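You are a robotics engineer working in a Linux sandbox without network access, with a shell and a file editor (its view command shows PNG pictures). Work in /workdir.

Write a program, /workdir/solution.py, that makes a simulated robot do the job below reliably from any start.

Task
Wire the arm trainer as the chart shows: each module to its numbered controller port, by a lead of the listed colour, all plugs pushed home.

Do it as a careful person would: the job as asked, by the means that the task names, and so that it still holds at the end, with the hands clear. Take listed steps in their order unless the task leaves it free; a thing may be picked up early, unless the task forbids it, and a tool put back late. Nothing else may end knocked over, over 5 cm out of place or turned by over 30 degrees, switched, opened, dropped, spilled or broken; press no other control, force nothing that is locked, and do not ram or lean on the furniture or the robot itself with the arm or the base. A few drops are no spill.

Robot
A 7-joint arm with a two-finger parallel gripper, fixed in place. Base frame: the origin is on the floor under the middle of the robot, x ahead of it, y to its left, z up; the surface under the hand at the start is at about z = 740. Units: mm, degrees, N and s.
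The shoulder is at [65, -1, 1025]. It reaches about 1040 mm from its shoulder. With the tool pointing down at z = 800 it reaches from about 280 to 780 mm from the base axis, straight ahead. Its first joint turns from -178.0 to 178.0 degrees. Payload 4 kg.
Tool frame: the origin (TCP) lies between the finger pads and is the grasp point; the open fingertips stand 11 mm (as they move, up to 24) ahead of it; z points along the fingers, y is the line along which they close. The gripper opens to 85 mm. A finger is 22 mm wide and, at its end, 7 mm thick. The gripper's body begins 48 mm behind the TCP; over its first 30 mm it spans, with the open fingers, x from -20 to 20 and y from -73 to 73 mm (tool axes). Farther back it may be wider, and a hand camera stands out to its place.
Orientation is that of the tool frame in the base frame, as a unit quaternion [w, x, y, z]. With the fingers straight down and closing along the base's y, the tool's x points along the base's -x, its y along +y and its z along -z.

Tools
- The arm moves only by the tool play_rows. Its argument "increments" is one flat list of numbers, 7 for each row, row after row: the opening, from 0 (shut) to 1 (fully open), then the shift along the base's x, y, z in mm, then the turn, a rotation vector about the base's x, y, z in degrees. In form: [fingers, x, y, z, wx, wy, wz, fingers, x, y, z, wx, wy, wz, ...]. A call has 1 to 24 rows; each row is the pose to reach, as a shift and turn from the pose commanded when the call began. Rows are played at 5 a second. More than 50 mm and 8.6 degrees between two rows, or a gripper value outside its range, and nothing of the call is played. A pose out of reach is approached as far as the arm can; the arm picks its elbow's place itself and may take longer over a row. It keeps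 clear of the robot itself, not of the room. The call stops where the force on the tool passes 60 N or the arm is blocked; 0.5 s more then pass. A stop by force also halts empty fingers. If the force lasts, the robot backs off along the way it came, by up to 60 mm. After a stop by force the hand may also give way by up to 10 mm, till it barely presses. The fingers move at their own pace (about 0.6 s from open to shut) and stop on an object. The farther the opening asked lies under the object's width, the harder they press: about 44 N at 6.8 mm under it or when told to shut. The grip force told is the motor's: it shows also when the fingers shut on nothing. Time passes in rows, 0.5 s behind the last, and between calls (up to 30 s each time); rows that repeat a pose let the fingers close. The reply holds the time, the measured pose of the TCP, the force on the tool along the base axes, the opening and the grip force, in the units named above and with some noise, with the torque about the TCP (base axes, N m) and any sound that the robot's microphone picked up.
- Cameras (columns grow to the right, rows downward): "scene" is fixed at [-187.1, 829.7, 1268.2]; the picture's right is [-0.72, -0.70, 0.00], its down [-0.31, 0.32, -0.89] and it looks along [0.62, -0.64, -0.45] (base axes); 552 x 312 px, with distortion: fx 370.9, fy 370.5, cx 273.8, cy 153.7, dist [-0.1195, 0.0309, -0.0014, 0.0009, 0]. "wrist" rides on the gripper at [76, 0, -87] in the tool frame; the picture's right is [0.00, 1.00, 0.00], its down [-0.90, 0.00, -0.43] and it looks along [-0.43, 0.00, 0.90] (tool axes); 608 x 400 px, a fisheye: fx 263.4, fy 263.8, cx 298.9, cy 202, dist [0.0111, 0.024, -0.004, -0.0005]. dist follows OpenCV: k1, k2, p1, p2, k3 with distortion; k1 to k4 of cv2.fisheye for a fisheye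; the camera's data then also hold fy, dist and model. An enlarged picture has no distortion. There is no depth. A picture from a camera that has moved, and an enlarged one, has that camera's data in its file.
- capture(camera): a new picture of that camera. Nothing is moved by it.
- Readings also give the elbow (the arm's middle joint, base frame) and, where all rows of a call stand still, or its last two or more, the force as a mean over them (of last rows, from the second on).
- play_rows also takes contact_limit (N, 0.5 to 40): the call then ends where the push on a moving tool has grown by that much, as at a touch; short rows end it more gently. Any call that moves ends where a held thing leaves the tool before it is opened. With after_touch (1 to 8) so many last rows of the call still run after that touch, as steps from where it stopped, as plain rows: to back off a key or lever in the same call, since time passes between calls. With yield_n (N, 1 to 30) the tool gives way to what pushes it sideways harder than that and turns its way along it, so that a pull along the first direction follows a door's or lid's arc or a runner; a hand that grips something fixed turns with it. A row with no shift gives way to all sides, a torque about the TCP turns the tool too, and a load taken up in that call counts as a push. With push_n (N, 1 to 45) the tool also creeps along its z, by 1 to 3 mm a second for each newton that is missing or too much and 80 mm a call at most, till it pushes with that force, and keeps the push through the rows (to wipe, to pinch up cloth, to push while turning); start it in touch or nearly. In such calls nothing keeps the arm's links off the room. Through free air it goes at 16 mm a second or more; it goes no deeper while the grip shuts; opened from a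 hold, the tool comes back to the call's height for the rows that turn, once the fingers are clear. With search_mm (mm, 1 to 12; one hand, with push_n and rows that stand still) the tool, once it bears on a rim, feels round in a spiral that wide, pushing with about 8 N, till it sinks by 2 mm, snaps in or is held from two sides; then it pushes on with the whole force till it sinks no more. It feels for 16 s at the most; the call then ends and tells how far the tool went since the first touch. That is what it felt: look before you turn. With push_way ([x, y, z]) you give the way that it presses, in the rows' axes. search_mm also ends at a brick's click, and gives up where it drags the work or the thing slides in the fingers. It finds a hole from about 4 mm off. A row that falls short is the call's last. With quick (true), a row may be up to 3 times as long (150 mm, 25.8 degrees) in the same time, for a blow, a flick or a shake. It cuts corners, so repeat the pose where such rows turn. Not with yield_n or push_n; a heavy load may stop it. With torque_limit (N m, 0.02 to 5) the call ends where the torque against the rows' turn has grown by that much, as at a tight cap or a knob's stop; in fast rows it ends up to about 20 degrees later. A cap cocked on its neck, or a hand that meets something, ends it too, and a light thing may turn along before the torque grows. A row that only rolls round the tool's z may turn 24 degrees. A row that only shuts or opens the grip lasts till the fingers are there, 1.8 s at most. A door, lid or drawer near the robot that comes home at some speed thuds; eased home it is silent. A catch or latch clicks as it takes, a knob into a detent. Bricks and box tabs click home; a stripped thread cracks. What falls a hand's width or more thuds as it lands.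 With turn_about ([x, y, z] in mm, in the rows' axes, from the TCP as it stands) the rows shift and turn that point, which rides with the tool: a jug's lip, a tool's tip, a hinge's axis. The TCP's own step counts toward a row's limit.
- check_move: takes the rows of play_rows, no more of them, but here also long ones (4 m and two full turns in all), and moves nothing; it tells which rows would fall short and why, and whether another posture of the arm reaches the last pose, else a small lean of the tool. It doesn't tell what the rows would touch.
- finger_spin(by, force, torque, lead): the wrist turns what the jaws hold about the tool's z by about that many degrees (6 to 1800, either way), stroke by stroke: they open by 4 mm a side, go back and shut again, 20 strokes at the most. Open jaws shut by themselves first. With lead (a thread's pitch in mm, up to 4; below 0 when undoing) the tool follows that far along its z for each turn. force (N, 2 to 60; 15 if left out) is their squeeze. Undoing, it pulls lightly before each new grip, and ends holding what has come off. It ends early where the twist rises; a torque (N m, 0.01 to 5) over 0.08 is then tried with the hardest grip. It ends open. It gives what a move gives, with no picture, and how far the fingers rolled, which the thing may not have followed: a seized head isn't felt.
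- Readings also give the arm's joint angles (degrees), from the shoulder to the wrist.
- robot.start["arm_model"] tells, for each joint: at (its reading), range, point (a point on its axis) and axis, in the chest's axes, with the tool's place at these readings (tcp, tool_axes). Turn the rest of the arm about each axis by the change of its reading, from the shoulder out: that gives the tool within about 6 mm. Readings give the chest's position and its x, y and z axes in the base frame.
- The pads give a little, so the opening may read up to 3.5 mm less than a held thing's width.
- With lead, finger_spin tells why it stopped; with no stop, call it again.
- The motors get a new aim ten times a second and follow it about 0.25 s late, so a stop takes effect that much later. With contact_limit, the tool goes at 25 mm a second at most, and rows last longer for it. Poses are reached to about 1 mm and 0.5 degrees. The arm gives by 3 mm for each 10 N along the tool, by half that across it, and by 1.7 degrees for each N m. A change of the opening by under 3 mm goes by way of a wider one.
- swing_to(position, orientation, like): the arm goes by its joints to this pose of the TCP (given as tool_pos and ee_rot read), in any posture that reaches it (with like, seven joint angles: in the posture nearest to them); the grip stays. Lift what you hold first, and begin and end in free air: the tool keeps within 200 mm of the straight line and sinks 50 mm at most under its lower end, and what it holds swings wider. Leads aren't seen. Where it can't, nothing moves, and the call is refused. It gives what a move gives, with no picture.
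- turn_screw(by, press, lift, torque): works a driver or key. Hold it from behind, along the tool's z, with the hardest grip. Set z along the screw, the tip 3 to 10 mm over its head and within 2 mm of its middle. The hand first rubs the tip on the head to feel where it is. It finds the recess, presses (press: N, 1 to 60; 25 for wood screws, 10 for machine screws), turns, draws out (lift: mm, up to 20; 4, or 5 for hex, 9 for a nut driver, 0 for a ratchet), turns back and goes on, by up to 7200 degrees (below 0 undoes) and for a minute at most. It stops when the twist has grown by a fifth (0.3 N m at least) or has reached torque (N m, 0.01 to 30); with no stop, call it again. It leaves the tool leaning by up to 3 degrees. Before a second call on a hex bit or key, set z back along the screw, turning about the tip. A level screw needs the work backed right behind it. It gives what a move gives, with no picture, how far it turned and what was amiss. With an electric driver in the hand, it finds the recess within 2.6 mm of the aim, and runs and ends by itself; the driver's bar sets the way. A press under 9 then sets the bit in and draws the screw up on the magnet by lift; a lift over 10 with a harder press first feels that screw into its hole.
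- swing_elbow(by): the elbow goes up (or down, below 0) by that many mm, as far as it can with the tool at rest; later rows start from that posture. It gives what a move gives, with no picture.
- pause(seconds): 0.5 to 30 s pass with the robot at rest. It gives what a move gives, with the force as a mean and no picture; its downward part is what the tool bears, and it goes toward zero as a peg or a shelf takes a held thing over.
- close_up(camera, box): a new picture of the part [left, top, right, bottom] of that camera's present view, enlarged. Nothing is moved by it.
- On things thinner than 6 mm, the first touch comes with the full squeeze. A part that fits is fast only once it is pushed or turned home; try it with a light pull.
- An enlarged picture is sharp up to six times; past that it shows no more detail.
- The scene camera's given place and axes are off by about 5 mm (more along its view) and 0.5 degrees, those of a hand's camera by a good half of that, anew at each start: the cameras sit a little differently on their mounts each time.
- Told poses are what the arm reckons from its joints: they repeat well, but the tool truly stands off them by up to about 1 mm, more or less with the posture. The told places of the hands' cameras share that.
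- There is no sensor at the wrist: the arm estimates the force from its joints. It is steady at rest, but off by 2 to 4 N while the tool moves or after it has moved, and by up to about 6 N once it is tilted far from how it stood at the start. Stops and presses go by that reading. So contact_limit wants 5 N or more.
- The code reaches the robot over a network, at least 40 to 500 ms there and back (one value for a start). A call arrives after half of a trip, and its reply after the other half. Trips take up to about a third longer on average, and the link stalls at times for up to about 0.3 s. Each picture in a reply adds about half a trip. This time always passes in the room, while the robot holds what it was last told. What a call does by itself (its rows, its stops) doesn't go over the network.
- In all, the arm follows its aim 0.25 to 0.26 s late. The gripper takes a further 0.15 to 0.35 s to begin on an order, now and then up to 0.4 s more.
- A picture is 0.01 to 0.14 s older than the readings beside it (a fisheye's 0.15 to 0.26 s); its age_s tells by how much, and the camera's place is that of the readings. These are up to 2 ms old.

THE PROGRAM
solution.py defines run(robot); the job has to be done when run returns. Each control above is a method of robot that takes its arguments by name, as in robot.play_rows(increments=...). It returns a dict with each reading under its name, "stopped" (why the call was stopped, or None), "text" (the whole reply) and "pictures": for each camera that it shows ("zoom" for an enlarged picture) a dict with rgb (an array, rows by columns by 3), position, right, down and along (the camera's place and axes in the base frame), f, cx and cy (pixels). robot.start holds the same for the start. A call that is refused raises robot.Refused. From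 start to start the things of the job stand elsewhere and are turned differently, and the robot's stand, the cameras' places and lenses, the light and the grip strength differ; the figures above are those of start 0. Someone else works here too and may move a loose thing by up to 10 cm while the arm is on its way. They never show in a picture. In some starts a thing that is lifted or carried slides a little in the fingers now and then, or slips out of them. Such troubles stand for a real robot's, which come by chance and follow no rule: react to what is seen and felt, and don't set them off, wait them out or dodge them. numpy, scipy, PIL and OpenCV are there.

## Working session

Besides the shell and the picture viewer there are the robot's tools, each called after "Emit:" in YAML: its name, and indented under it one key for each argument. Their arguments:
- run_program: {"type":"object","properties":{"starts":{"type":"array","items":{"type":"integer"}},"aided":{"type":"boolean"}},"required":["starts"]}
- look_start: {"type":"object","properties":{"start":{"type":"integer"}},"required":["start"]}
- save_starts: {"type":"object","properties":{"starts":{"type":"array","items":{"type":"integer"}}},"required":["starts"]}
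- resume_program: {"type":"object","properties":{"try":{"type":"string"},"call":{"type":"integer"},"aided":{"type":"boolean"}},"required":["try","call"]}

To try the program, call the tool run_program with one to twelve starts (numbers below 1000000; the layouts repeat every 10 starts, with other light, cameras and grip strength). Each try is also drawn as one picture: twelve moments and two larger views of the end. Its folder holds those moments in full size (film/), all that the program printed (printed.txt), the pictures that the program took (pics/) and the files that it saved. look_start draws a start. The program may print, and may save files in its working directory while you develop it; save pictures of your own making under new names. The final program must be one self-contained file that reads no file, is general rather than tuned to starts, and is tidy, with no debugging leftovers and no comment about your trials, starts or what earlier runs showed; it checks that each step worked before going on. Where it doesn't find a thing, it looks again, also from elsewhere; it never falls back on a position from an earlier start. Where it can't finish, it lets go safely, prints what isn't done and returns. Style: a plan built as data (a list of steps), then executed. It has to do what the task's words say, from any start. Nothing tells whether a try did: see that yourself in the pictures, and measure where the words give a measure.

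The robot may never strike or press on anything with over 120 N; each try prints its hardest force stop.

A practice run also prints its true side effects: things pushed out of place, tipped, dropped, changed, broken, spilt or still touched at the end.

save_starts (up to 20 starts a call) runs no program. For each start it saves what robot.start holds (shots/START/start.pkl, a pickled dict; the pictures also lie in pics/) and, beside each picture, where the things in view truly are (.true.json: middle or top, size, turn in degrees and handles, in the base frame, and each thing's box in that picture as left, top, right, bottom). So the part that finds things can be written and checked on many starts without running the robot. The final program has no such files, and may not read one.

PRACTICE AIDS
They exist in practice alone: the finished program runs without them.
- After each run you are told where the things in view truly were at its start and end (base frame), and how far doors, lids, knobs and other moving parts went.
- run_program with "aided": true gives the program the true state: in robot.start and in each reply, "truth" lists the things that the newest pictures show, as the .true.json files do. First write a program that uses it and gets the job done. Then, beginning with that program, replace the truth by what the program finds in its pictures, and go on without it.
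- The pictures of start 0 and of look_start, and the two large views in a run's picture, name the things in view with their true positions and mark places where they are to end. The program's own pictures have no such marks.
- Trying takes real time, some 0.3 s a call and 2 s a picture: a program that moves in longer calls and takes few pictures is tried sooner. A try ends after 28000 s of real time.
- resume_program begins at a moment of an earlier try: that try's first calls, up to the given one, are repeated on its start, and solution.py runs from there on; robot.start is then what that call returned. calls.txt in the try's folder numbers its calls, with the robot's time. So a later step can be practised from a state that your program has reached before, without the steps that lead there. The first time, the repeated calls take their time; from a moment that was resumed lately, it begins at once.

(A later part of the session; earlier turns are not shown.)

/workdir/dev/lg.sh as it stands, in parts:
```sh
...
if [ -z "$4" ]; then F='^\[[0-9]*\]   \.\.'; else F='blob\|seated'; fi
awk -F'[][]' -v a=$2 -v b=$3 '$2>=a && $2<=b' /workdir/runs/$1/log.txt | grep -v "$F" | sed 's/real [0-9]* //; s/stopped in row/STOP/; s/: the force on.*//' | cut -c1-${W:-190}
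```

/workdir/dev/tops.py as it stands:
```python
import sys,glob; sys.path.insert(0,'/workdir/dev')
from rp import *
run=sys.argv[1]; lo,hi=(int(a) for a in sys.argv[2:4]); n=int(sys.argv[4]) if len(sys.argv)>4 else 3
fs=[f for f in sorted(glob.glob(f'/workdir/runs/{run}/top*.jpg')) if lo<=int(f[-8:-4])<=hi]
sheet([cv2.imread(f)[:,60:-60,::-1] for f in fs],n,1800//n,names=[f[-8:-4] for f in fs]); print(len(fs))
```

```bash
cd /workdir; cp -r src src_v5; python dev/summ.py '018*'; cat runs/018*/printed.txt; ls runs/018_start40 | grep -v -e top -e state; grep -h "deck \[" runs/018_start47/log.txt | awk '{print $1,$3,$4,$6}' | tr '\n' ';'
```

```text
018_start40 SWING20
  24@48s row8 : P26(-275,-53,h-0)g5 lay(51,12,h16) I12/176.! P52(31,-29,h30)g15 I4/146.!
  71@159s row6 : P73(-275,-19,h-0)g5 lay(-304,-46,h-179) I0/6..! P110(-300,-42,h175)g15 I14/-4.!
  130@286s row1 : P132(-275,90,h0)g17 lay(-296,-71,h-164) I1/6.! P158(-298,-69,h-139)g13 I13/-14.!
  178@398s row7 : P180(-276,124,h0)g9 lay(-366,29,h-164) I18/6.! P206(-359,29,h162)g6 I2/6n.!
  225@506s row2 : P227(276,52,h180)g27 lay(-266,122,h56) put(-397,-73,h-134) P246(-281,127,h96)g10 lay(-364,-73,h-164) I10/6.! P272(-347,-96,h-170)g7 I3/6.!
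  292@670s row3 : P294(275,124,h180)g110 lay(-267,122,h56) put(-398,-73,h-134) SWING308 P314(-271,108,h95)g10 lay(-357,38,h-164) I11/6.! P341(-337,28,h170)g8 I5/-14.!
  360@839s row5 : P362(-275,-127,h0)g5 lay(304,68,h-14) I15/166.! P388(298,52,h-7)g15 I9/-34.! SWING404
  408@952s row10: P410(276,-163,h180)g18 lay(295,93,h46) I8/-84n.! P438(241,61,h-2)g41 put(253,101,h91) P452(254,100,h59)g17 I16/-34.! SWING468
  472@1104s row4 : P474(276,-92,h-179)g18 lay(380,78,h1) I17/176n.! P501(367,53,h3)g5 I7/176nxnxnxn.!
  537@1234s row9 : P539(276,-20,h180)g34 lay(-264,-130,h-59) put(-401,96,h121) P558(-266,-109,h-31)g9 lay(380,128,h31) I19/-84.! P584(319,98,h-11)g14 I6/-74n.! SWING600
  END cpu 131.56 real 2899.86 t 1402.7
018_start41 SWING13
  24@47s row8 : P26(-275,-53,h-0)g5 lay(-264,-80,h-165) I12/-5.! SWING47 P53(-249,-84,h-170)g34 put(42,19,h15) P68(41,26,h16)g5 OPENING71 I4/135.!
  87@193s row6 : P89(-275,19,h0)g5 lay(-306,-72,h-165) I0/15.! P114(-305,-72,h-152)g16 I14/-5nxnxnxnxn.!
  154@323s row1 : P156(-275,53,h0)g10 lay(-305,64,h180) I1/-15.! P183(-318,71,h155)g13 I13/-15n.!
  203@436s row7 : P205(-275,125,h0)g12 lay(-357,31,h-165) I18/15nxnxnxnxn.! P252(-348,32,h154)g11 I2/-5n.!
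  271@572s row2 : P273(274,52,h180)g27 lay(-264,129,h55) put(-400,-63,h-135) P293(-267,123,h91)g10 lay(-365,-46,h180) I10/-15.! P319(-343,-66,h155)g15 I3/5nxnxnxnxn.!
  358@766s row3 : P360(276,125,h179)g22 lay(-264,129,h55) put(-400,-63,h-135) P380(-270,114,h93)g10 lay(-365,73,h180) I11/5.n.! SWING412 P418(-339,61,h153)g2 I5/-25.!
  438@957s row5 : P440(-276,-126,h0)g5 lay(314,119,h-0) I15/165.! P466(293,109,h21)g15 I9/-35.!
  485@1071s row10: P487(275,-164,h-180)g18 lay(297,86,h30) I8/-85n.! P515(244,59,h-1)g41 put(289,77,h45) P529(286,78,h16)g16 I16/-35.! SWING545
  549@1222s row4 : P551(274,-92,h-179)g35 lay(-261,-140,h-65) put(-381,124,h105) P570(-263,-118,h-50)g14 lay(373,77,h-0) I17/175.! SWING593 P599(358,88,h21)g10 **602 the fingers landed on something** P610(347,86,h63)g0 OVER610 OPENING613 OPENING616 **616 the fingers didn't close on the plug alo** P624(351,98,h56)g0 OVER624 I7/-65.! SWING641
  645@1453s row9 : P647(275,-20,h180)g34 lay(-258,-141,h-70) put(-356,132,h120) P666(-357,134,h101)g10 lay(365,136,h30) I19/-85xxxxxxx I19/-45.! SWING728 P734(279,74,h20)g11 **737 the fingers landed on something** P745(279,75,h20)g11 **748 the fingers landed on something** P756(278,75,h20)g41 put(389,-110,h-30) P770(387,-111,h-27)g2 I6/-75.!
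  END cpu 172.65 real 3722.20 t 1757.6
018_start42
  23@41s row8 : P25(-276,-54,h-0)g5 lay(60,0,h58) I12/-177.! SWING46 UNPLUG50 <55 pop> lay(17,10,h-2) I12/-177.! P77(0,-30,h39)g15 I4/143.!
  97@217s row6 : P99(-276,18,h0)g5 lay(-308,-45,h178) I0/3. SWEEP121.! P141(-314,-49,h-156)g18 I14/-7.! SWING158
  162@356s row1 : P164(-276,52,h0)g5 lay(-303,73,h178) I1/-17.! P190(-331,96,h-174)g11 I13/173 I13/-27.!
  214@480s row7 : P216(-276,124,h0)g7 lay(-363,67,h178) I18/3.! P243(-352,68,h147)g11 I2/-77.!
  263@595s row2 : P265(276,53,h180)g20 lay(-268,140,h58) put(-393,-59,h-152) P285(-269,129,h93)g10 lay(-360,-77,h-167) I10/-17.! P311(-348,-94,h-172)g7 I3/-7.!
  331@767s row3 : P333(275,125,h180)g24 lay(-268,140,h58) put(-393,-59,h-152) SWING348 P354(-285,113,h101)g10 lay(42,1,h-32) I11/-177nxn. SWEEP381nxnxn.! P411(24,-11,h-70)g41 **414 the fingers landed on something** P422(25,-12,h-70)g76 **426 the fingers landed on something** P434(25,-11,h-70)g76 **437 the fingers landed on something** P445(24,-11,h-70)g61 SHORT446 **449 the fingers landed on something** UNPLUG455 <460 pop> lay(-368,113,h162) I11/-8nxnxnxnxn.! P506(-362,139,h180)g5 I5/-18.!
  526@1194s row5 : P528(-276,-122,h0)g5 lay(330,133,h12) I15/-78.! P555(266,111,h10)g7 I9/-68.!
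  574@1312s row10: P576(275,-164,h180)g28 lay(-397,-133,h-118) put(-274,102,h42) P596(-275,103,h32)g5 lay(286,92,h42) I8/-88.! P622(252,45,h41)g5 I16/-38.! SWING638
  642@1486s row4 : P644(276,-92,h179)g35 lay(-267,-124,h-63) put(-400,133,h117) P663(-270,-101,h-45)g9 lay(381,131,h12) I17/-88.! P689(323,109,h2)g19 I7/-28.!
  708@1654s row9 : P710(276,-20,h179)g27 lay(-389,-125,h-118) put(-266,110,h42) SWING725 P731(-267,111,h32)g5 lay(381,130,h27) I19/-88.! P757(294,81,h14)g15 I6/-88.! SWING773
  END cpu 170.70 real 3701.20 t 1833.5
018_start43
  23@41s row8 : P25(-275,-53,h-0)g5 lay(-264,-80,h-165) I12/-5.! P50(-249,-82,h-171)g34 put(42,20,h15) HOOKED59 HOOKED62 HOOKED65 UNPLUG72 <77 pop> lay(59,3,h60) I12/-165.! SWING96 P102(34,-49,h82)g5 I4/135.!
  122@290s row6 : P124(-276,19,h-0)g10 lay(-306,-71,h-165) I0/-5.! HOOKED143 P152(-297,-69,h-158)g11 **158 a cable has caught on the hand** P166(-301,-66,h-147)g16 I14/-15.!
  186@441s row1 : P188(-275,91,h0)g10 lay(-305,64,h180) I1/-15.! P214(-305,51,h175)g12 **220 a cable has caught on the hand** HOOKED222 P231(-308,50,h-174)g17 I13/-25.!
  251@597s row7 : P253(-276,125,h0)g7 lay(-365,22,h-165) I18/5.! SWING274 P280(-361,24,h166)g11 **286 a cable has caught on the hand** P294(-362,25,h152)g10 I2/-75n.!
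  314@747s row2 : P316(274,53,h180)g20 lay(-257,141,h60) put(-391,-88,h-150) P336(-389,-87,h-150)g5 **342 a cable has caught on the hand** P350(-262,128,h87)g10 lay(-366,-46,h180) I10/-15.! P376(-355,-65,h168)g12 I3/-5.!
  396@952s row3 : P398(275,125,h180)g108 lay(-257,141,h60) put(-391,-88,h-150) SWING412 P418(-278,111,h93)g10 lay(42,2,h-30) I11/175.! SWING439 P445(26,16,h-43)g15 I5/-25.!
  464@1124s row5 : P466(-276,-125,h0)g5 lay(314,86,h-0) I15/165.! SWING489 P495(257,71,h12)g16 I9/-35.!
  514@1246s row10: P516(275,-163,h180)g28 lay(-393,-133,h-115) put(-280,106,h45) HOOKED530 HOOKED533 P542(-271,75,h18)g5 lay(372,-144,h-0) I16/155.! SWING563 P569(340,-152,h19)g5 I8/-155xxx.!
  604@1457s row4 : P606(275,-91,h-180)g76 lay(-396,-130,h-115) put(-271,132,h45) P627(-272,132,h41)g0 lay(374,127,h15) I17/-85.! SWING648 P654(284,97,h16)g10 I7/-175n.!
  675@1652s row9 : P677(274,-19,h180)g27 lay(-393,-133,h-115) put(-280,106,h45) P697(-281,109,h34)g5 lay(365,136,h30) I19/-65.! P723(281,80,h18)g11 I6/-85.!
  END cpu 162.68 real 3647.60 t 1825.8
018_start44 SWING13
  24@44s row8 : P26(-275,-53,h0)g7 lay(60,2,h60) I12/-175.! SWING47 UNPLUG51 <56 pop> lay(-263,-81,h-165) I12/-5.! HOOKED74 P83(-235,-70,h-174)g27 put(51,11,h45) P97(43,38,h47)g10 OPENING100 I4/135xx.!
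  126@275s row6 : P128(-275,19,h0)g7 lay(-297,-47,h180) I0/15.! P155(-312,-60,h-157)g16 I14/-5.! SWING172
  176@387s row1 : P178(-275,53,h0)g5 lay(-305,63,h180) I1/-5.! P204(-316,71,h154)g9 I13/-25.!
  226@497s row7 : P228(-276,126,h0)g5 lay(-356,30,h-165) I18/5.! P255(-356,33,h164)g10 I2/-75n.!
  275@606s row2 : P277(275,53,h180)g20 lay(-272,148,h60) put(-391,-55,h-150) P297(-273,135,h96)g10 lay(-340,-5,h150) I10/-15.! SWING318 P324(-330,-29,h118)g14 I3/-5.!
  344@774s row3 : P346(274,123,h180)g22 lay(-272,148,h60) put(-391,-55,h-150) P366(-266,104,h68)g10 lay(-365,72,h180) I11/5.. I11/-35.! SWING412 P418(-323,69,h-172)g15 I5/-25.!
  438@978s row5 : P440(-275,-125,h0)g5 lay(314,103,h-0) I15/165.! SWING463 P469(274,86,h19)g16 I9/-35.!
  488@1092s row10: P490(274,-164,h180)g28 lay(-258,-99,h-60) put(-390,131,h150) P509(-267,-99,h-41)g7 lay(280,120,h75) I16/-35.! SWING531 P537(249,57,h51)g12 I8/155n.!
  557@1254s row4 : P559(274,-92,h180)g35 lay(265,137,h105) put(339,-144,h-45) P579(292,134,h104)g6 lay(374,77,h-0) I17/175.! SWING600 P606(319,68,h12)g55 OPENING609 OPENING612 **612 the fingers didn't close on the plug alo** P620(273,92,h106)g0 OPENING623 I7/115.!
  639@1442s row9 : P641(275,-20,h180)g27 lay(-258,-99,h-60) put(-390,131,h150) P660(-260,-78,h-31)g7 lay(374,128,h30) I19/-85.! HOOKED681 P690(321,100,h18)g10 I6/-85.! SWING706
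  END cpu 147.46 real 3376.03 t 1609.1
018_start45
  23@38s row8 : P25(-274,-53,h0)g5 lay(51,11,h30) I12/175xx.! SWING56 P62(8,-34,h81)g19 I4/145.!
  81@156s row6 : P83(-275,19,h0)g5 lay(-306,-72,h-165) I0/15.! P108(-305,-72,h-151)g16 I14/-5.!
  128@256s row1 : P130(-275,90,h0)g5 lay(-305,63,h180) I1/-15.! P155(-304,49,h178)g12 I13/-15n.!
  175@357s row7 : P177(-275,125,h0)g7 lay(-356,29,h-165) I18/5.! P203(-353,33,h161)g12 I2/-75.!
  223@463s row2 : P225(273,53,h180)g27 lay(-264,145,h55) put(-399,-47,h-135) P244(-275,147,h93)g10 lay(-339,12,h150) I10/-35.! SWING265 P271(-332,-14,h102)g34 put(-365,-81,h-165) P285(-383,-75,h169)g12 I3/5.!
  305@652s row3 : P307(276,126,h180)g20 lay(-263,145,h55) put(-399,-47,h-135) P326(-278,134,h96)g10 lay(-365,72,h180) I11/5.! P352(-343,61,h156)g6 I5/-25.!
  371@803s row5 : P373(-275,-126,h0)g5 lay(314,69,h-15) I15/165.! SWING395 P401(299,59,h-5)g15 I9/-35.!
  420@908s row10: P422(274,-163,h-180)g28 lay(299,137,h105) put(373,-143,h-45) SWING437 P443(307,120,h76)g5 lay(373,-143,h-0) I16/155.! P470(340,-165,h-1)g12 I8/115xx.!
  500@1079s row4 : P502(274,-53,h-180)g42 lay(260,129,h115) put(381,-135,h-45) P522(279,72,h116)g5 lay(373,78,h-0) I17/175.! P548(313,54,h15)g10 I7/-5n. SWEEP566n. SWEEP581nxnxn. SWEEP606nxnxn. I7/175nxnxnxnxnxnxnx I7/115 **675 the plug doesn't go in** put(391,111,h-0) P688(383,166,h86)g11 I7/-5n.!
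  708@1436s row9 : P710(273,18,h-180)g27 lay(262,98,h115) put(373,-143,h-45) P732(267,92,h90)g5 lay(374,128,h30) I19/-65.! P757(281,73,h41)g14 I6/-75.!
  END cpu 150.00 real 3985.93 t 1599.7
018_start46 SWING13
  24@45s row8 : P26(-276,-53,h-0)g5 lay(51,11,h14) I12/174.! SWING48 P54(29,-35,h30)g10 I4/134.!
  73@156s row6 : P75(-276,19,h0)g10 lay(-306,-70,h-166) I0/-6.! P101(-297,-67,h-146)g18 I14/-86.!
  121@264s row1 : P123(-275,91,h-0)g5 lay(-305,65,h179) I1/-16xx.! SWING154 P160(-304,54,h175)g12 I13/-36.!
  180@390s row7 : P182(-275,125,h0)g7 lay(-365,23,h-166) I18/4xx.! P218(-359,25,h166)g6 I2/-76.!
  238@512s row2 : P240(276,54,h180)g20 lay(-256,142,h59) put(-391,-86,h-151) P260(-260,125,h87)g11 lay(-366,-78,h-166) I10/-26.! SWING281 P287(-347,-92,h-171)g7 I3/-6.!
  309@686s row3 : P311(275,124,h180)g108 lay(-257,141,h59) put(-391,-87,h-151) SWING325 P331(-268,118,h89)g10 lay(51,11,h-31) I11/174n.! SWING353 P359(32,1,h-43)g15 I5/-26xx.!
  388@860s row5 : P390(-276,-125,h-0)g5 lay(306,76,h-1) **396 a move was stopped: stopped in row 4: th** put(-382,24,h164) SWING405 P411(-255,-156,h-26)g7 lay(306,76,h-1) I15/164.! SWING432 P438(264,69,h6)g15 I9/-36.!
  459@1023s row10: P461(274,-163,h180)g28 lay(-394,-132,h-116) put(-279,107,h44) P481(-279,109,h32)g5 lay(298,84,h29) I8/-86nxnxnxnxn.! SWING522 P528(264,42,h0)g11 OVER528 I16/-36.!
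  549@1226s row4 : P551(275,-55,h-180)g83 lay(-393,-114,h-116) put(-279,125,h44) P572(-272,128,h80)g5 lay(374,109,h14) I17/174.! SWING593 **599 the yellow plug isn't where it was** P607(350,92,h33)g5 I7/-96.!
  627@1421s row9 : P629(274,-21,h-180)g83 lay(-394,-115,h-116) put(-279,124,h44) P650(-278,127,h34)g0 lay(366,134,h29) I19/-86.! P676(305,88,h32)g11 I6/-166n.!
  END cpu 151.24 real 3423.45 t 1593.9
018_start47 SWING13
  24@44s row8 : P26(-276,-53,h0)g5 lay(51,10,h14) I12/174.! SWING47 P53(38,-28,h28)g11 I4/144.!
  72@151s row6 : P74(-276,19,h0)g5 lay(-306,-70,h-166) I0/4.! P99(-300,-69,h-159)g11 I14/-16.! SWING116
  120@257s row1 : P122(-276,91,h0)g5 lay(-305,65,h179) I1/-16.! P148(-305,52,h176)g12 I13/-36.!
  168@365s row7 : P170(-276,124,h0)g7 lay(-365,23,h-166) I18/4.. I18/-76.! SWING214 P220(-352,29,h168)g11 I2/-76.!
  240@511s row2 : P242(271,53,h180)g20 lay(-257,141,h59) put(-391,-87,h-151) P262(-388,-84,h-151)g5 lay(-366,-78,h-166) I10/-26.! P288(-360,-102,h-165)g7 OVER288 I3/-5.!
  308@674s row3 : P310(274,123,h180)g108 lay(-257,141,h59) put(-391,-87,h-151) SWING324 P330(-269,120,h89)g10 lay(42,2,h-31) I11/174.! P356(21,10,h-42)g9 I5/-26.!
  375@829s row5 : P377(-276,-126,h-0)g5 lay(332,118,h14) I15/-86.! P403(241,85,h7)g48 put(297,67,h29) P417(298,80,h10)g10 I9/-76.!
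  436@970s row10: P438(274,-163,h-180)g28 lay(-394,-132,h-116) put(-280,107,h44) P458(-280,108,h37)g5 lay(297,84,h29) I8/-86.! SWING479 P485(258,41,h-1)g16 OVER485 I16/-46.!
  504@1144s row4 : P506(275,-92,h-180)g76 lay(-396,-147,h-116) put(-271,115,h44) P527(-270,117,h41)g5 lay(375,109,h14) I17/-86.! P553(274,81,h3)g10 I7/174 **562 the plug doesn't go in** put(322,-60,h-16) P576(282,-6,h-0)g12 I7/-179nxnx I7/-69n SHORT600 SHORT601 SHORT603 SWING603 **603 the arm didn't get where it should** put(361,-24,h-9) SHORT605 P617(331,30,h-57)g100 put(24,-1,h175) P631(32,-4,h152)g12 I7/-95.!
  652@1474s row9 : P654(245,56,h-157)g21 OVER654 OPENING657 OPENING660 **660 the fingers didn't close on the plug alo** P668(244,80,h-151)g28 OVER668 lay(-414,-151,h-120) **676 a move was stopped: stopped in row 17: t** **677 in letting go the lead is caught** SWING684 P690(-366,-162,h142)g19 lay(295,221,h70) I19/-75.! SWING711 P717(267,172,h65)g55 put(313,164,h55) P731(310,162,h23)g4 I6/-85.!
  END cpu 162.06 real 3679.69 t 1708.6
018_start48
  23@41s row8 : P25(-275,-54,h0)g5 lay(51,9,h43) I12/-177.! SWING46 P52(17,-36,h75)g19 I4/143.!
  71@155s row6 : P73(-275,18,h0)g5 lay(-307,-47,h178) I0/3. SWEEP94. SWEEP109. SWEEP124. SWEEP139 I0/-67.! SWING157 P163(-290,-52,h-150)g10 I14/-7.!
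  183@363s row1 : P185(-275,90,h0)g5 lay(-303,71,h178) I1/-17.! P210(-305,56,h175)g12 I13/163n.! SWING226
  230@469s row7 : P232(-275,124,h0)g5 lay(-363,65,h178) I18/-57x.! SWING258 P264(-361,66,h159)g10 I2/-77.!
  284@593s row2 : P286(275,52,h179)g27 lay(-392,-79,h-122) put(-268,121,h28) P307(-265,112,h40)g10 lay(-339,4,h148) I10/-17.! SWING328 P334(-330,12,h158)g16 I3/3.!
  353@768s row3 : P355(276,124,h179)g22 lay(-124,58,h13) put(-382,-3,h-167) P375(-384,-3,h175)g10 lay(-339,4,h-152) I11/13.! SWING396 P402(-324,-2,h-93)g76 put(-339,4,h-152) SWING411 P417(-334,-1,h-111)g13 I5/-17.!
  437@976s row5 : P439(-275,-127,h0)g5 lay(318,111,h-2) I15/-177.! SWING460 P466(292,101,h15)g10 OPENING469 I9/-27.!
  488@1094s row10: P490(275,-164,h180)g28 lay(277,138,h103) put(344,-145,h-47) SWING505 P511(288,120,h74)g5 lay(292,86,h43) I8/-87n.! P537(235,64,h-2)g11 I16/-37.!
  556@1271s row4 : P558(275,-91,h-180)g35 lay(264,138,h113) put(378,-128,h-47) SWING573 P579(288,107,h80)g5 lay(377,84,h-2) I17/173.! SWING599 P605(273,57,h35)g12 I7/-157nxxxxxxx I7/163.!
  666@1505s row9 : P668(275,18,h-180)g27 lay(278,138,h103) put(344,-144,h-47) P688(296,40,h108)g5 lay(378,135,h28) I19/-87.! SWING708 P714(283,57,h-55)g14 I6/-77nxn.!
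  END cpu 143.63 real 3635.80 t 1683.1
018_start49
  23@41s row8 : P25(-275,-53,h-0)g5 lay(51,11,h14) I12/174.! SWING46 P52(30,-31,h30)g15 I4/144.!
  71@151s row6 : P73(-275,18,h0)g5 lay(-306,-68,h-166) I0/14.! P100(-307,-73,h-152)g16 I14/-6.!
  120@260s row1 : P122(-275,52,h0)g10 lay(-304,67,h179) I1/-16.! P148(-330,89,h-170)g11 I13/-16.!
  168@368s row7 : P170(-275,124,h0)g7 lay(-364,26,h-166) I18/4.! P196(-359,27,h163)g12 I2/4n.!
  215@474s row2 : P217(274,53,h180)g27 lay(-399,-82,h-126) put(-262,109,h44) SWING232 P238(-260,101,h55)g10 lay(-365,-42,h179) I10/-26.! SWING259 P265(-346,-43,h-179)g10 I3/4.!
  285@644s row3 : P287(275,124,h-180)g110 lay(-289,127,h64) put(-391,-85,h-136) SWING302 P308(-292,110,h104)g10 lay(-364,77,h179) I11/4..! P346(-338,61,h149)g6 I5/-26.!
  365@828s row5 : P367(-275,-127,h0)g5 lay(316,116,h-1) I15/164.! SWING388 P394(288,102,h19)g15 I9/-36.!
  413@940s row10: P415(276,-163,h180)g18 lay(298,83,h29) I8/-86n.! SWING437 P443(241,51,h-1)g41 put(256,92,h89) P457(257,90,h55)g17 I16/-36.!
  476@1086s row4 : P478(275,-54,h-180)g34 lay(-284,-146,h-76) put(-354,135,h104) SWING493 P499(-352,136,h121)g7 lay(375,90,h-1) I17/174.! SWING520 P526(314,87,h22)g9 OPENING529 OPENING532 **532 the fingers didn't close on the plug alo** P540(328,117,h21)g7 I7/174nxnxn.!
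  570@1295s row9 : P572(274,-20,h180)g34 lay(-256,-143,h-61) put(-397,111,h119) P591(-257,-122,h-42)g9 lay(367,132,h29) I19/-86.! P617(310,100,h-13)g14 I6/-76n.!
  END cpu 141.42 real 3044.59 t 1455.2
calls.pkl
calls.txt
film
film.png
log.txt
pics
printed.txt
solution.py
[9] 60 60 rms;[9] 60 60 rms;[12] 60 60 rms;[17] [-0.0, 0.0, -0.00;[24] [-0.29, 0.3, 0.02;[51] [0.03, 0.06, -0.03;[72] [0.21, -0.05, 0.01;[97] [0.13, 0.0, -0.03;[120] [0.08, 0.04, -0.01;[146] [0.03, 0.01, -0.04;[168] [0.16, 0.12, -0.06;[218] [0.21, 0.25, -0.01;[240] [0.31, 0.27, -0.04;[260] [0.62, -0.08, -0.00;[286] [0.23, -0.16, -0.08;[308] [0.24, 0.3, -0.04;[328] [0.56, 0.45, -0.04;[354] [0.12, 0.15, 0.00;[375] [0.54, 0.61, -0.03;[401] [0.31, 0.6, -0.06;[415] [0.82, 0.57, -0.04;[436] [0.5, 0.63, -0.04;[456] [0.81, 0.49, -0.04;[483] [0.4, 0.63, -0.01;[504] [0.27, 0.5, -0.07;[525] [0.01, 0.48, 0.06;[551] [-0.21, 0.45, -0.01;[574] [32.99, -14.95, -6.19;[615] [43.67, -34.87, -10.98;[629] [43.08, -35.07, -10.96;[652] [43.46, -35.08, -10.96;[666] [43.63, -34.92, -10.88;[688] [43.43, -35.16, -10.94;[715] [43.8, -35.12, -10.95;[729] [43.76, -35.36, -10.97;[751] [43.71, -35.3, -10.92;
```

```bash
cd /workdir; cat > dev/push.py <<'E'
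import re,sys,glob
for f in sorted(glob.glob(f'/workdir/runs/{sys.argv[1]}/log.txt')):
    print(f[14:-8]); cur=None; buf=[]; after=0
    for l in open(f):
        m=re.match(r'\[(\d+)\] insert (\d+) ',l)
        if m: cur=m[2]
        if '] depth' in l: buf=[l.split()[2]]
        if '] push' in l: k=l.split(); buf.append(f"{k[2][0]} {k[3]} F{k[4][1:]}{k[5]}{k[6][:-1]}")
        if '] home' in l and cur in sys.argv[2:]: print('  ',l.split()[0],'I'+cur,' | '.join(buf), 'end',re.search(r'from hole \[(.*)\]',l)[1])
E
python dev/push.py '018*' 1 13 11 5 7 17 | head -80
```

```text
018_start40
   [149] I1 8.51 | T 13.86 F-1.9,-5.4,10.1 end 1.16, -0.26, -13.82
   [171] I13 8.63 | T 14.83 F-3.3,-4.7,11.5 end 0.18, 1.05, -14.8
   [332] I11 7.85 | F 10.05 F-2.0,-5.9,12.7 | T 13.97 F-2.2,-5.9,11.8 end 0.33, 0.73, -13.93
   [353] I5 8.16 | T 13.95 F-3.3,-5.6,14.9 end 0.56, 1.03, -13.98
   [492] I17 8.43 | F 10.41 F0.2,-3.5,11.5 | T 14.45 F0.5,-3.3,11.0 end -0.4, -0.02, -14.5
   [530] I7 4.73 | F 10.78 F2.1,0.7,12.9 | T 14.53 F2.7,0.4,11.1 end -0.38, 0.03, -14.52
018_start41
   [174] I1 7.52 | F 10.63 F-0.8,-0.4,11.9 | T 15.08 F-1.1,0.1,9.1 end -0.15, 0.48, -14.99
   [196] I13 7.58 | F 10.57 F-1.6,-2.5,9.9 | T 14.02 F-2.5,-1.9,9.1 end 0.08, -0.52, -14.11
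   [408] I11 8.58 | F 11.03 F1.4,-0.7,12.2 | F 12.53 F-0.2,-1.4,13.1 | T 14.21 F-0.5,-0.7,17.1 end -0.29, -0.41, -14.19
   [431] I5 8.73 | T 14.10 F-0.8,-1.1,10.2 end 0.66, -0.37, -14.15
   [589] I17 6.62 | F 10.03 F-3.1,1.0,8.3 | F 10.58 F-1.2,1.7,11.0 | T 14.48 F-0.3,0.0,12.7 end -0.17, -0.37, -14.58
   [637] I7 6.72 | F 11.03 F-0.7,-1.1,11.8 | T 15.06 F0.9,0.3,11.3 end 0.62, 0.13, -15.05
018_start42
   [181] I1 8.12 | T 13.91 F-1.1,-0.6,8.4 end 0.46, -1.03, -14.01
   [207] I13 8.15 | T 14.19 F-3.6,-1.4,11.5 end 0.48, -0.59, -14.25
   [402] I11 8.23 | F 13.12 F-3.5,-2.9,13.4 | T 14.32 F-4.1,-2.3,16.7 end 1.55, 1.68, -14.38
   [497] I11 8.53 | F 11.57 F-5.0,-1.6,11.7 | F 12.80 F-4.8,-0.2,14.4 | T 13.26 F-4.8,-2.0,17.3 end -0.95, -2.04, -13.3
   [519] I5 8.37 | T 14.61 F-2.2,-2.4,12.9 end 0.15, -0.25, -14.63
   [680] I17 8.03 | T 14.26 F-4.2,-1.3,8.3 end -0.22, -0.54, -14.23
   [701] I7 8.13 | T 12.83 F-2.9,0.2,9.9 end -0.41, -1.04, -12.85
018_start43
   [205] I1 8.59 | T 14.01 F-1.7,1.5,14.1 end -0.15, 0.31, -13.98
   [244] I13 8.26 | T 14.45 F-1.5,0.7,10.5 end 0.1, -0.04, -14.44
   [435] I11 5.06 | T 13.28 F-3.4,-0.5,10.6 end 0.38, -0.16, -13.28
   [457] I5 8.72 | T 14.93 F-0.5,0.6,8.9 end 0.09, 0.02, -14.9
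   [644] I17 8.04 | T 14.14 F-5.0,1.4,8.7 end -0.3, 0.23, -14.11
   [668] I7 5.48 | F 12.71 F-4.0,-2.0,9.7 | T 14.62 F-3.2,-2.2,9.3 end 0.01, 0.32, -14.56
018_start44
   [195] I1 8.29 | T 14.07 F0.3,-3.7,11.6 end 0.25, -0.65, -14.09
   [219] I13 8.09 | F 9.96 F-1.9,-0.9,8.3 | F 10.63 F-2.2,-0.4,10.5 | T 14.66 F-3.2,0.1,10.4 end -0.23, -0.1, -14.61
   [408] I11 6.53 | F 9.96 F-4.3,-1.3,10.0 | F 11.66 F-5.2,-3.9,11.7 | T 13.00 F-4.7,-4.1,14.3 end 0.16, 0.72, -12.85
   [431] I5 8.19 | T 14.09 F-3.0,-0.2,8.0 end 0.01, -0.03, -14.09
   [596] I17 6.70 | F 10.30 F0.9,-0.6,11.6 | T 14.66 F2.6,-1.8,11.5 end -1.39, 0.91, -14.63
   [632] I7 8.29 | T 15.27 F0.8,-1.5,13.1 end 0.94, -0.74, -15.32
018_start45
   [146] I1 8.72 | T 14.48 F-4.4,-2.9,12.0 end 0.5, 0.07, -14.42
   [168] I13 8.99 | T 13.96 F-3.1,-1.4,6.1 end -0.62, -0.2, -13.96
   [343] I11 8.47 | T 14.51 F-1.6,-1.7,11.7 end 0.55, 0.15, -14.45
   [364] I5 8.37 | T 14.66 F-3.2,-3.5,11.4 end 0.25, -0.02, -14.67
   [539] I17 8.99 | T 15.28 F0.6,-1.8,9.8 end -1.03, -0.3, -15.22
   [701] I7 8.70 | F 12.27 F-1.8,-0.9,14.4 | T 13.27 F-1.5,-0.7,18.0 end 0.39, 1.5, -13.0
018_start46
   [150] I1 8.86 | T 14.30 F-2.1,-2.2,8.1 end -1.22, -0.41, -14.26
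   [173] I13 9.00 | T 15.23 F-6.3,-0.1,8.8 end -0.93, -0.98, -15.19
   [349] I11 8.19 | F 11.65 F-0.9,1.0,12.3 | T 13.75 F-1.0,-0.8,13.0 end 1.09, -1.43, -13.79
   [381] I5 8.86 | T 15.08 F-5.9,-1.5,9.3 end -1.5, -1.23, -15.06
   [589] I17 7.95 | T 13.96 F-1.7,-0.5,11.1 end -0.56, -0.64, -14.05
   [619] I7 8.34 | T 14.49 F-3.3,-0.6,11.3 end -0.38, -1.27, -14.45
018_start47
   [139] I1 8.82 | T 14.39 F-1.6,-1.7,11.0 end 0.09, -0.31, -14.42
   [161] I13 8.14 | T 14.44 F-1.2,-2.4,9.6 end -0.25, 0.68, -14.37
   [347] I11 7.43 | T 14.11 F-1.6,-1.8,11.8 end 0.17, -0.81, -14.07
   [368] I5 8.29 | T 14.50 F-3.0,-2.6,10.5 end -0.13, 0.5, -14.47
   [544] I17 7.58 | T 13.75 F-2.1,-1.8,10.3 end 0.29, 0.61, -13.81
   [644] I7 8.57 | T 14.33 F-1.8,-0.9,8.4 end -0.05, 0.0, -14.39
018_start48
   [201] I1 8.89 | T 14.42 F-2.0,-2.0,7.3 end 0.56, -0.4, -14.61
   [222] I13 8.59 | T 14.69 F-2.7,-3.5,12.1 end -1.44, 0.14, -14.67
   [392] I11 8.38 | T 14.29 F0.5,-4.8,13.9 end 0.96, -0.61, -14.23
   [430] I5 7.82 | T 13.92 F-0.2,-3.6,13.0 end 1.01, -0.43, -13.99
   [595] I17 8.53 | T 14.26 F-1.8,-3.3,12.7 end -0.8, 0.15, -14.29
   [659] I7 4.75 | F 10.39 F-1.4,-3.2,16.4 | F 12.19 F-2.0,-3.1,18.1 | T 13.23 F-3.8,-3.9,22.6 end -0.85, 0.4, -11.68
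018_start49
   [139] I1 8.17 | T 14.59 F-2.4,-2.1,17.9 end 0.82, -0.6, -14.55
   [161] I13 8.07 | T 12.66 F-2.1,-0.3,11.2 end 0.64, -0.23, -12.69
   [337] I11 8.08 | F 11.49 F-0.9,-1.6,15.0 | F 12.28 F-1.6,-2.6,17.7 | T 12.73 F-2.2,-3.2,20.5 end 0.57, -0.39, -12.83
   [358] I5 8.47 | T 14.47 F-3.2,-0.4,16.9 end 0.57, -0.09, -14.47
   [516] I17 8.04 | T 14.34 F-1.8,-2.7,9.2 end -0.81, -0.25, -14.37
   [563] I7 6.78 | F 10.15 F-5.5,-1.9,10.6 | T 14.14 F-5.3,-2.3,9.4 end -1.52, -0.04, -14.36
```

```bash
cd /workdir; sed -n '/^\[32[3-9]\]/,/^\[345\]/p' runs/018_start49/log.txt | grep -v -e "fit near" -e "seated" -e blob | cut -c1-200
```

```text
[323]   .. play_rows 10 t 750.40 real 1566 p [539.4, 430.7, 815.9] F [0.2, 1.5, 8.0] o 12.10 q [32, 74, 25, 36, -59, 98, -55]
[323] depth 8.22 offset (0.6, 0) off [0.35, 0.42, -8.22]
[324]   .. play_rows 5 t 752.00 real 1572 p [539.2, 430.9, 812.0] F [-1.0, -0.8, 16.1] o 12.10 q [32, 74, 25, 35, -59, 98, -55]
[324] push False 12.06 [-1.0, -0.8, 16.1]
[325]   .. play_rows 5 t 753.60 real 1578 p [539.4, 431.0, 811.5] F [-1.9, -2.1, 20.0] o 12.10 q [31, 75, 25, 35, -59, 98, -55]
[325] push False 12.52 [-1.9, -2.1, 20.0]
[326]   .. play_rows 5 t 755.20 real 1585 p [539.7, 431.0, 811.2] F [-2.8, -3.7, 24.0] o 12.10 q [31, 75, 25, 34, -59, 98, -55]
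[326] push False 12.75 [-2.8, -3.7, 24.0]
[327]   .. play_rows 3 t 756.50 real 1590 p [539.3, 431.2, 811.6] F [-0.1, 1.2, 9.0] o 12.10 q [32, 74, 25, 36, -59, 97, -55]
[328]   .. play_rows 7 t 758.50 real 1599 p [538.9, 431.1, 826.8] F [1.6, 1.9, 3.1] o 12.10 q [32, 73, 25, 35, -58, 98, -56]
[329]   .. play_rows 2 t 759.50 real 1603 p [539.2, 430.9, 830.4] F [0.7, 1.8, 3.1] o 12.10 q [32, 73, 25, 35, -58, 98, -56]
[330]   .. play_rows 2 t 760.50 real 1608 p [538.0, 432.4, 838.3] F [0.3, 0.8, 3.2] o 12.10 q [32, 72, 25, 35, -58, 99, -56]
[331] held tip [14.09, 0.69, 46.38] angle 40.70 1.05
[331] ring [-0.08, -0.24, 0.0] ray [-0.13, -0.19, -0.04]
[332]   .. play_rows 3 t 762.30 real 1618 p [539.3, 430.5, 828.0] F [-0.3, 1.8, 3.2] o 12.10 q [32, 72, 25, 36, -58, 98, -55]
[333]   .. play_rows 10 t 765.20 real 1629 p [539.3, 431.1, 816.0] F [0.6, 1.2, 5.0] o 12.10 q [32, 74, 24, 36, -58, 97, -54] stopped in row 10: the force on the tool changed by as much as was asked; 
[333] depth 8.08 offset (0.6, 0) off [0.08, 0.07, -8.08]
[334]   .. play_rows 5 t 766.80 real 1636 p [539.6, 430.9, 812.4] F [-0.9, -1.6, 15.0] o 12.10 q [31, 74, 24, 36, -58, 97, -54]
[334] push False 11.49 [-0.9, -1.6, 15.0]
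[335]   .. play_rows 5 t 768.50 real 1643 p [539.3, 430.6, 811.6] F [-1.6, -2.6, 17.7] o 12.10 q [31, 74, 24, 36, -58, 97, -54]
[335] push False 12.28 [-1.6, -2.6, 17.7]
[336]   .. play_rows 5 t 770.10 real 1648 p [539.4, 430.6, 811.1] F [-2.2, -3.2, 20.5] o 12.10 q [31, 74, 24, 35, -58, 97, -54] heard: snap
[336] push True 12.73 [-2.2, -3.2, 20.5]
[337]   .. play_rows 3 t 771.30 real 1652 p [539.1, 430.9, 811.2] F [0.4, 1.1, 4.7] o 12.10 q [31, 74, 24, 36, -58, 97, -54]
[337] home [-0.06, -0.16, -12.83] from hole [0.57, -0.39, -12.83]
[338]   .. play_rows 2 t 772.70 real 1656 p [539.1, 430.9, 811.2] F [1.0, 0.8, 3.5] o 24.80 q [31, 74, 24, 36, -58, 97, -54]
[339]   .. play_rows 10 t 775.30 real 1660 p [562.4, 412.0, 845.1] F [0.0, 1.9, 2.6] o 24.80 q [28, 74, 23, 27, -57, 103, -58]
[340]   .. play_rows 23 t 780.50 real 1665 p [561.6, 411.2, 960.0] F [1.2, 0.6, 2.0] o 24.80 q [25, 72, 20, 10, -59, 114, -73]
[341]   .. play_rows 15 t 784.10 real 1668 p [451.6, 175.0, 1065.8] F [-1.4, 1.5, 1.3] o 24.80 q [32, 6, 14, 99, -10, 61, 33]
[344] deck [-0.12, 0.59, 0.0] -0.06 marks 517
[345]   .. play_rows 12 t 791.20 real 1683 p [338.2, 485.3, 841.8] F [-1.1, 0.6, 3.7] o 28.80 q [19, 45, -39, 113, -62, 4, 112]
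```

```bash
cd /workdir; python dev/push.py '018*' $(seq 0 19) | awk '/^018/{r=$1} /end/{d=$NF; if (d>-13.45) print r,$0}' | cut -c1-170; python dev/push.py '018*' $(seq 0 19) | awk '/end/{print int(-$NF*2)/2}' | sort -n | uniq -c | tr '\n' ';'
```

```text
018_start42    [256] I2 8.44 | T 13.11 F-2.3,-2.7,10.1 end 0.28, 0.64, -13.21
018_start42    [324] I3 8.08 | T 13.36 F-2.2,-1.3,11.1 end 0.47, -0.56, -13.37
018_start42    [497] I11 8.53 | F 11.57 F-5.0,-1.6,11.7 | F 12.80 F-4.8,-0.2,14.4 | T 13.26 F-4.8,-2.0,17.3 end -0.95, -2.04, -13.3
018_start42    [546] I15 7.83 | F 11.22 F-5.0,-2.9,10.8 | T 12.00 F-6.4,-4.1,13.8 end 0.04, -0.71, -11.85
018_start42    [701] I7 8.13 | T 12.83 F-2.9,0.2,9.9 end -0.41, -1.04, -12.85
018_start43    [435] I11 5.06 | T 13.28 F-3.4,-0.5,10.6 end 0.38, -0.16, -13.28
018_start43    [597] I8 8.69 | T 13.31 F-2.6,2.2,9.4 end 0.11, -0.41, -13.4
018_start44    [408] I11 6.53 | F 9.96 F-4.3,-1.3,10.0 | F 11.66 F-5.2,-3.9,11.7 | T 13.00 F-4.7,-4.1,14.3 end 0.16, 0.72, -12.85
018_start44    [678] I19 8.48 | F 12.73 F-5.7,0.1,13.9 | T 13.90 F-6.1,-0.7,15.6 end -0.18, 0.32, -12.42
018_start44    [702] I6 6.47 | T 13.32 F-4.0,-2.0,8.1 end -0.15, -0.73, -13.37
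018_start45    [493] I8 6.38 | F 9.99 F-1.5,4.1,13.8 | T 13.32 F-1.4,3.2,15.3 end -0.53, -0.93, -13.44
018_start45    [701] I7 8.70 | F 12.27 F-1.8,-0.9,14.4 | T 13.27 F-1.5,-0.7,18.0 end 0.39, 1.5, -13.0
018_start46    [689] I6 7.03 | T 12.85 F-5.1,1.4,10.6 end 0.92, -1.41, -12.92
018_start47    [112] I14 8.63 | T 13.39 F-2.0,-2.1,9.1 end 0.02, -0.04, -13.39
018_start48    [659] I7 4.75 | F 10.39 F-1.4,-3.2,16.4 | F 12.19 F-2.0,-3.1,18.1 | T 13.23 F-3.8,-3.9,22.6 end -0.85, 0.4, -11.68
018_start49    [161] I13 8.07 | T 12.66 F-2.1,-0.3,11.2 end 0.64, -0.23, -12.69
018_start49    [337] I11 8.08 | F 11.49 F-0.9,-1.6,15.0 | F 12.28 F-1.6,-2.6,17.7 | T 12.73 F-2.2,-3.2,20.5 end 0.57, -0.39, -12.83
      2 11.5;      1 12;      5 12.5;      9 13;     30 13.5;     89 14;     60 14.5;      8 15;
```

```bash
cd /workdir; sed -n '/^\[551\] deck/,/^\[606\]/p' runs/018_start47/log.txt | grep -v -e "fit near" -e "seated" -e blob | sed 's/real [0-9]* //; s/play_rows/r/' | cut -c1-190; python dev/tops.py 018_start47 540 640 2
```

```text
[551] deck [-0.21, 0.45, 0.0] -0.01 marks 444
[552]   .. r 15 t 1277.70 p [822.6, 97.7, 841.7] F [0.2, -0.6, -0.3] o 25.10 q [39, 70, 52, 55, -17, 46, -56]
[553] pick yellow [273.68, 80.95, -24.0] head 2.59 grasp 10 35.24 0.00 6.18 pitch 2.12
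[554]   .. r 4 t 1279.70 p [855.1, 68.7, 791.5] F [-0.8, 0.0, -0.2] o 25.10 q [38, 78, 56, 53, -16, 39, -62]
[555]   .. r 4 t 1281.10 p [854.5, 68.4, 775.1] F [0.2, -0.1, -0.8] o 25.10 q [38, 80, 56, 53, -16, 38, -63]
[556]   .. r 2 t 1282.70 p [854.7, 68.7, 775.6] F [-0.3, 0.3, -0.4] o 12.20 q [38, 80, 56, 52, -16, 38, -64]
[557] held tip [14.8, 1.03, 45.77] angle 41.53 1.10
[558]   .. r 12 t 1286.20 p [854.9, 69.0, 835.8] F [-0.2, -0.6, -1.6] o 12.20 q [39, 75, 58, 53, -16, 42, -60]
[559]   .. r 24 t 1291.60 p [663.2, 183.2, 920.5] F [-0.6, -0.9, -1.8] o 12.20 q [50, 50, 28, 73, 25, 57, 70]
[560]   .. r 3 t 1292.80 p [644.7, 194.2, 886.0] F [-0.3, -1.1, -1.0] o 12.20 q [50, 51, 24, 76, 28, 56, 80]
[561]   .. r 4 t 1294.10 p [644.1, 196.9, 839.9] F [-0.9, 2.0, 1.2] o 12.20 q [51, 55, 25, 78, 28, 50, 76]
[561] insert 7 [38.0, 21.0, 0.0] side 174.44 cost 55.03 snag [45.0]
[562] held tip [16.34, 1.01, 42.85] angle 65.44 1.02
[562] TROUBLE the plug doesn't go in
[563]   .. r 6 t 1296.40 p [644.4, 195.0, 869.2] F [-0.3, 1.0, -1.7] o 12.20 q [51, 52, 25, 77, 28, 54, 78]
[563] put at [322.08, -60.17, -24.0] head -15.56
[564]   .. r 24 t 1302.30 p [793.6, -60.7, 891.8] F [1.1, 1.7, -3.0] o 12.20 q [20, 63, 51, 47, -26, 66, -42]
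[565]   .. r 4 t 1303.60 p [800.2, -72.4, 802.7] F [0.5, -0.4, -1.1] o 12.20 q [19, 71, 52, 48, -31, 59, -49]
[566]   .. r 4 t 1305.00 p [800.3, -71.7, 789.6] F [0.0, 1.0, -1.3] o 12.20 q [19, 72, 51, 48, -31, 58, -50]
[567]   .. r 2 t 1306.60 p [800.2, -72.2, 789.7] F [-0.1, 0.1, -1.6] o 45.20 q [19, 72, 51, 49, -31, 58, -50]
[568]   .. r 24 t 1313.90 p [800.1, -72.2, 960.2] F [0.9, -0.6, -1.7] o 45.20 q [15, 62, 52, 34, -26, 79, -50]
[569]   .. r 2 t 1315.20 p [800.1, -72.4, 960.4] F [0.8, -0.5, -1.8] o 24.70 q [15, 62, 52, 34, -26, 79, -50]
[570]   .. r 1 t 1316.00 p [799.8, -72.5, 965.2] F [0.2, -0.7, -2.0] o 25.10 q [15, 62, 52, 33, -26, 79, -50]
[571]   .. r 15 t 1319.60 p [531.3, 106.3, 1066.6] F [1.3, -1.4, -0.2] o 24.70 q [26, 15, 26, 89, -19, 67, 50]
[574] deck [32.99, -14.95, 0.0] -6.19 marks 437
[575]   .. r 15 t 1326.40 p [759.0, -28.1, 841.2] F [0.1, 0.0, -0.3] o 28.90 q [37, 60, 52, 84, -30, 24, -30]
[576] pick yellow [282.33, -6.01, -21.8] head -0.14 grasp 12 22.87 0.00 7.72 pitch 0.01
[577]   .. r 4 t 1328.30 p [789.9, -53.5, 792.9] F [-0.3, -1.4, -1.0] o 29.30 q [37, 70, 53, 84, -33, 10, -33]
[578]   .. r 4 t 1329.70 p [790.0, -53.3, 777.8] F [-0.3, -0.5, -1.6] o 28.90 q [37, 72, 52, 84, -33, 8, -34]
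[579]   .. r 2 t 1331.00 p [790.1, -53.1, 777.9] F [0.1, -0.2, -1.2] o 12.50 q [37, 72, 52, 84, -33, 9, -34]
[580] held tip [18.15, 1.57, 44.5] angle 51.28 1.08
[581]   .. r 12 t 1334.60 p [790.3, -52.8, 837.7] F [0.0, -0.4, -1.5] o 12.50 q [38, 66, 55, 85, -31, 13, -32]
[582]   .. r 24 t 1340.00 p [658.7, 147.8, 900.4] F [-0.2, -0.1, -1.2] o 12.20 q [57, 53, 38, 83, 30, 48, 70]
[583]   .. r 2 t 1341.00 p [652.9, 159.0, 884.2] F [0.9, -0.6, -2.2] o 12.20 q [57, 55, 35, 82, 31, 49, 74]
[584]   .. r 4 t 1342.30 p [651.9, 159.1, 836.7] F [0.9, 1.2, -0.8] o 12.20 q [57, 59, 35, 83, 31, 45, 71]
[584] insert 7 [38.0, 21.0, 0.0] side -179.38 cost 65.97 snag [45.0]
[585] held tip [18.97, 1.48, 44.83] angle 51.48 0.81
[585] NO RING
[586]   .. r 3 t 1344.10 p [652.8, 159.0, 827.7] F [1.0, -0.1, 1.6] o 12.20 q [57, 61, 36, 83, 31, 45, 68]
[587]   .. r 10 t 1346.10 p [653.9, 158.2, 824.5] F [-0.2, -0.4, 2.3] o 12.20 q [57, 62, 35, 82, 31, 45, 68] stopped in row 7: the force on the tool changed by as much as was asked; the comm
[587] depth -1.87 offset (0.6, 0) off [-2.26, -0.76, 1.87]
[588]   .. r 2 t 1347.00 p [652.7, 159.1, 826.9] F [0.4, -0.7, -0.5] o 12.20 q [58, 61, 35, 83, 31, 45, 68]
[589]   .. r 2 t 1348.00 p [652.6, 158.3, 837.5] F [-0.3, -0.7, -0.5] o 12.20 q [57, 59, 35, 83, 31, 46, 70]
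[590] held tip [19.75, 1.39, 44.16] angle 53.76 0.93
[590] NO RING
[591]   .. r 3 t 1349.80 p [652.3, 159.6, 826.8] F [0.1, 0.5, 1.9] o 12.20 q [58, 62, 36, 82, 32, 46, 67]
[592]   .. r 10 t 1351.60 p [653.1, 159.9, 825.4] F [0.3, 0.1, 0.9] o 12.20 q [58, 63, 36, 82, 32, 46, 66] stopped in row 6: the force on the tool changed by as much as was asked; the comman
[592] depth -3.20 offset (0.6, 0) off [-0.6, -0.92, 3.2]
[593]   .. r 2 t 1352.70 p [651.4, 159.1, 834.7] F [0.0, 0.1, -1.0] o 12.20 q [58, 62, 36, 82, 32, 47, 67]
[595]   .. r 12 t 1355.80 p [651.1, 158.6, 895.0] F [-1.0, -0.9, -2.2] o 12.20 q [58, 55, 36, 82, 33, 51, 71]
[596]   .. r 24 t 1361.30 p [655.4, 133.0, 886.6] F [-0.1, -0.7, -1.2] o 12.20 q [8, 34, 3, 104, -55, 18, 6]
[597]   .. r 13 t 1364.50 p [656.5, 119.8, 884.6] F [0.3, -0.6, 0.6] o 12.20 q [-14, 45, -4, 100, -79, 48, -45]
[598]   .. r 5 t 1366.10 p [656.5, 120.8, 837.9] F [-1.6, -0.1, 4.9] o 12.20 q [-15, 50, -6, 101, -84, 44, -37]
[598] insert 7 [38.0, 21.0, 0.0] side -69.38 cost 27.87 snag [5.07]
[599] held tip [22.32, 0.2, 45.01] angle 56.61 1.03
[599] NO RING
[600]   .. r 3 t 1367.80 p [656.1, 118.5, 833.2] F [-3.0, -0.6, 15.2] o 12.20 q [-16, 51, -6, 100, -84, 46, -36]
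[600] SHORT 0 [655.42, 118.76, 827.1] from [656.1, 118.5, 833.2] [-15.7, 51.2, -6.0, 100.5, -84.2, 46.0, -36.2]
[601]   .. r 2 t 1368.70 p [656.7, 118.3, 834.5] F [-3.0, -0.2, 25.4] o 12.20 q [-16, 51, -6, 100, -85, 46, -36]
[601] SHORT 1 [655.42, 118.76, 827.1] from [656.7, 118.3, 834.5] [-16.1, 51.4, -6.3, 100.5, -84.6, 46.3, -35.9]
[602]   .. swing_elbow 0 t 1369.60 p [656.8, 118.4, 834.5] F [-3.1, -0.3, 26.1] o 12.20 q [-16, 51, -6, 100, -85, 46, -36] out of reach, approached as far as the arm can: row 1
[603]   .. r 2 t 1370.60 p [656.6, 118.6, 834.9] F [-5.2, 1.5, 36.0] o 12.20 q [-16, 52, -6, 101, -85, 46, -35]
[603] SHORT 2 [655.42, 118.76, 827.1] from [656.6, 118.6, 834.9] [-16.2, 51.5, -6.5, 100.7, -85.0, 46.4, -35.2]
[603] SWING [655.42, 118.76, 827.1] from [656.6, 118.6, 834.9] [-16.2, 51.5, -6.5, 100.7, -85.0, 46.4, -35.2]
[603] TROUBLE the arm didn't get where it should
[604]   .. r 6 t 1372.30 p [653.1, 118.5, 845.6] F [-1.7, -3.4, 9.2] o 12.20 q [-19, 53, -8, 100, -85, 51, -33]
[604] put at [361.24, -23.68, -24.0] head -9.38
[605]   .. r 18 t 1377.00 p [832.7, -117.4, 793.6] F [-1.3, 3.2, -1.0] o 12.20 q [12, 73, 38, 41, -10, 55, -60]
[605] SHORT 0 [830.73, -122.67, 795.51] from [832.7, -117.4, 793.6] [12.5, 72.8, 38.2, 40.8, -10.2, 55.4, -59.8]
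[606]   .. r 2 t 1378.00 p [830.7, -119.5, 794.5] F [0.5, 6.5, 0.2] o 12.20 q [14, 72, 39, 45, -10, 51, -61]
4
```

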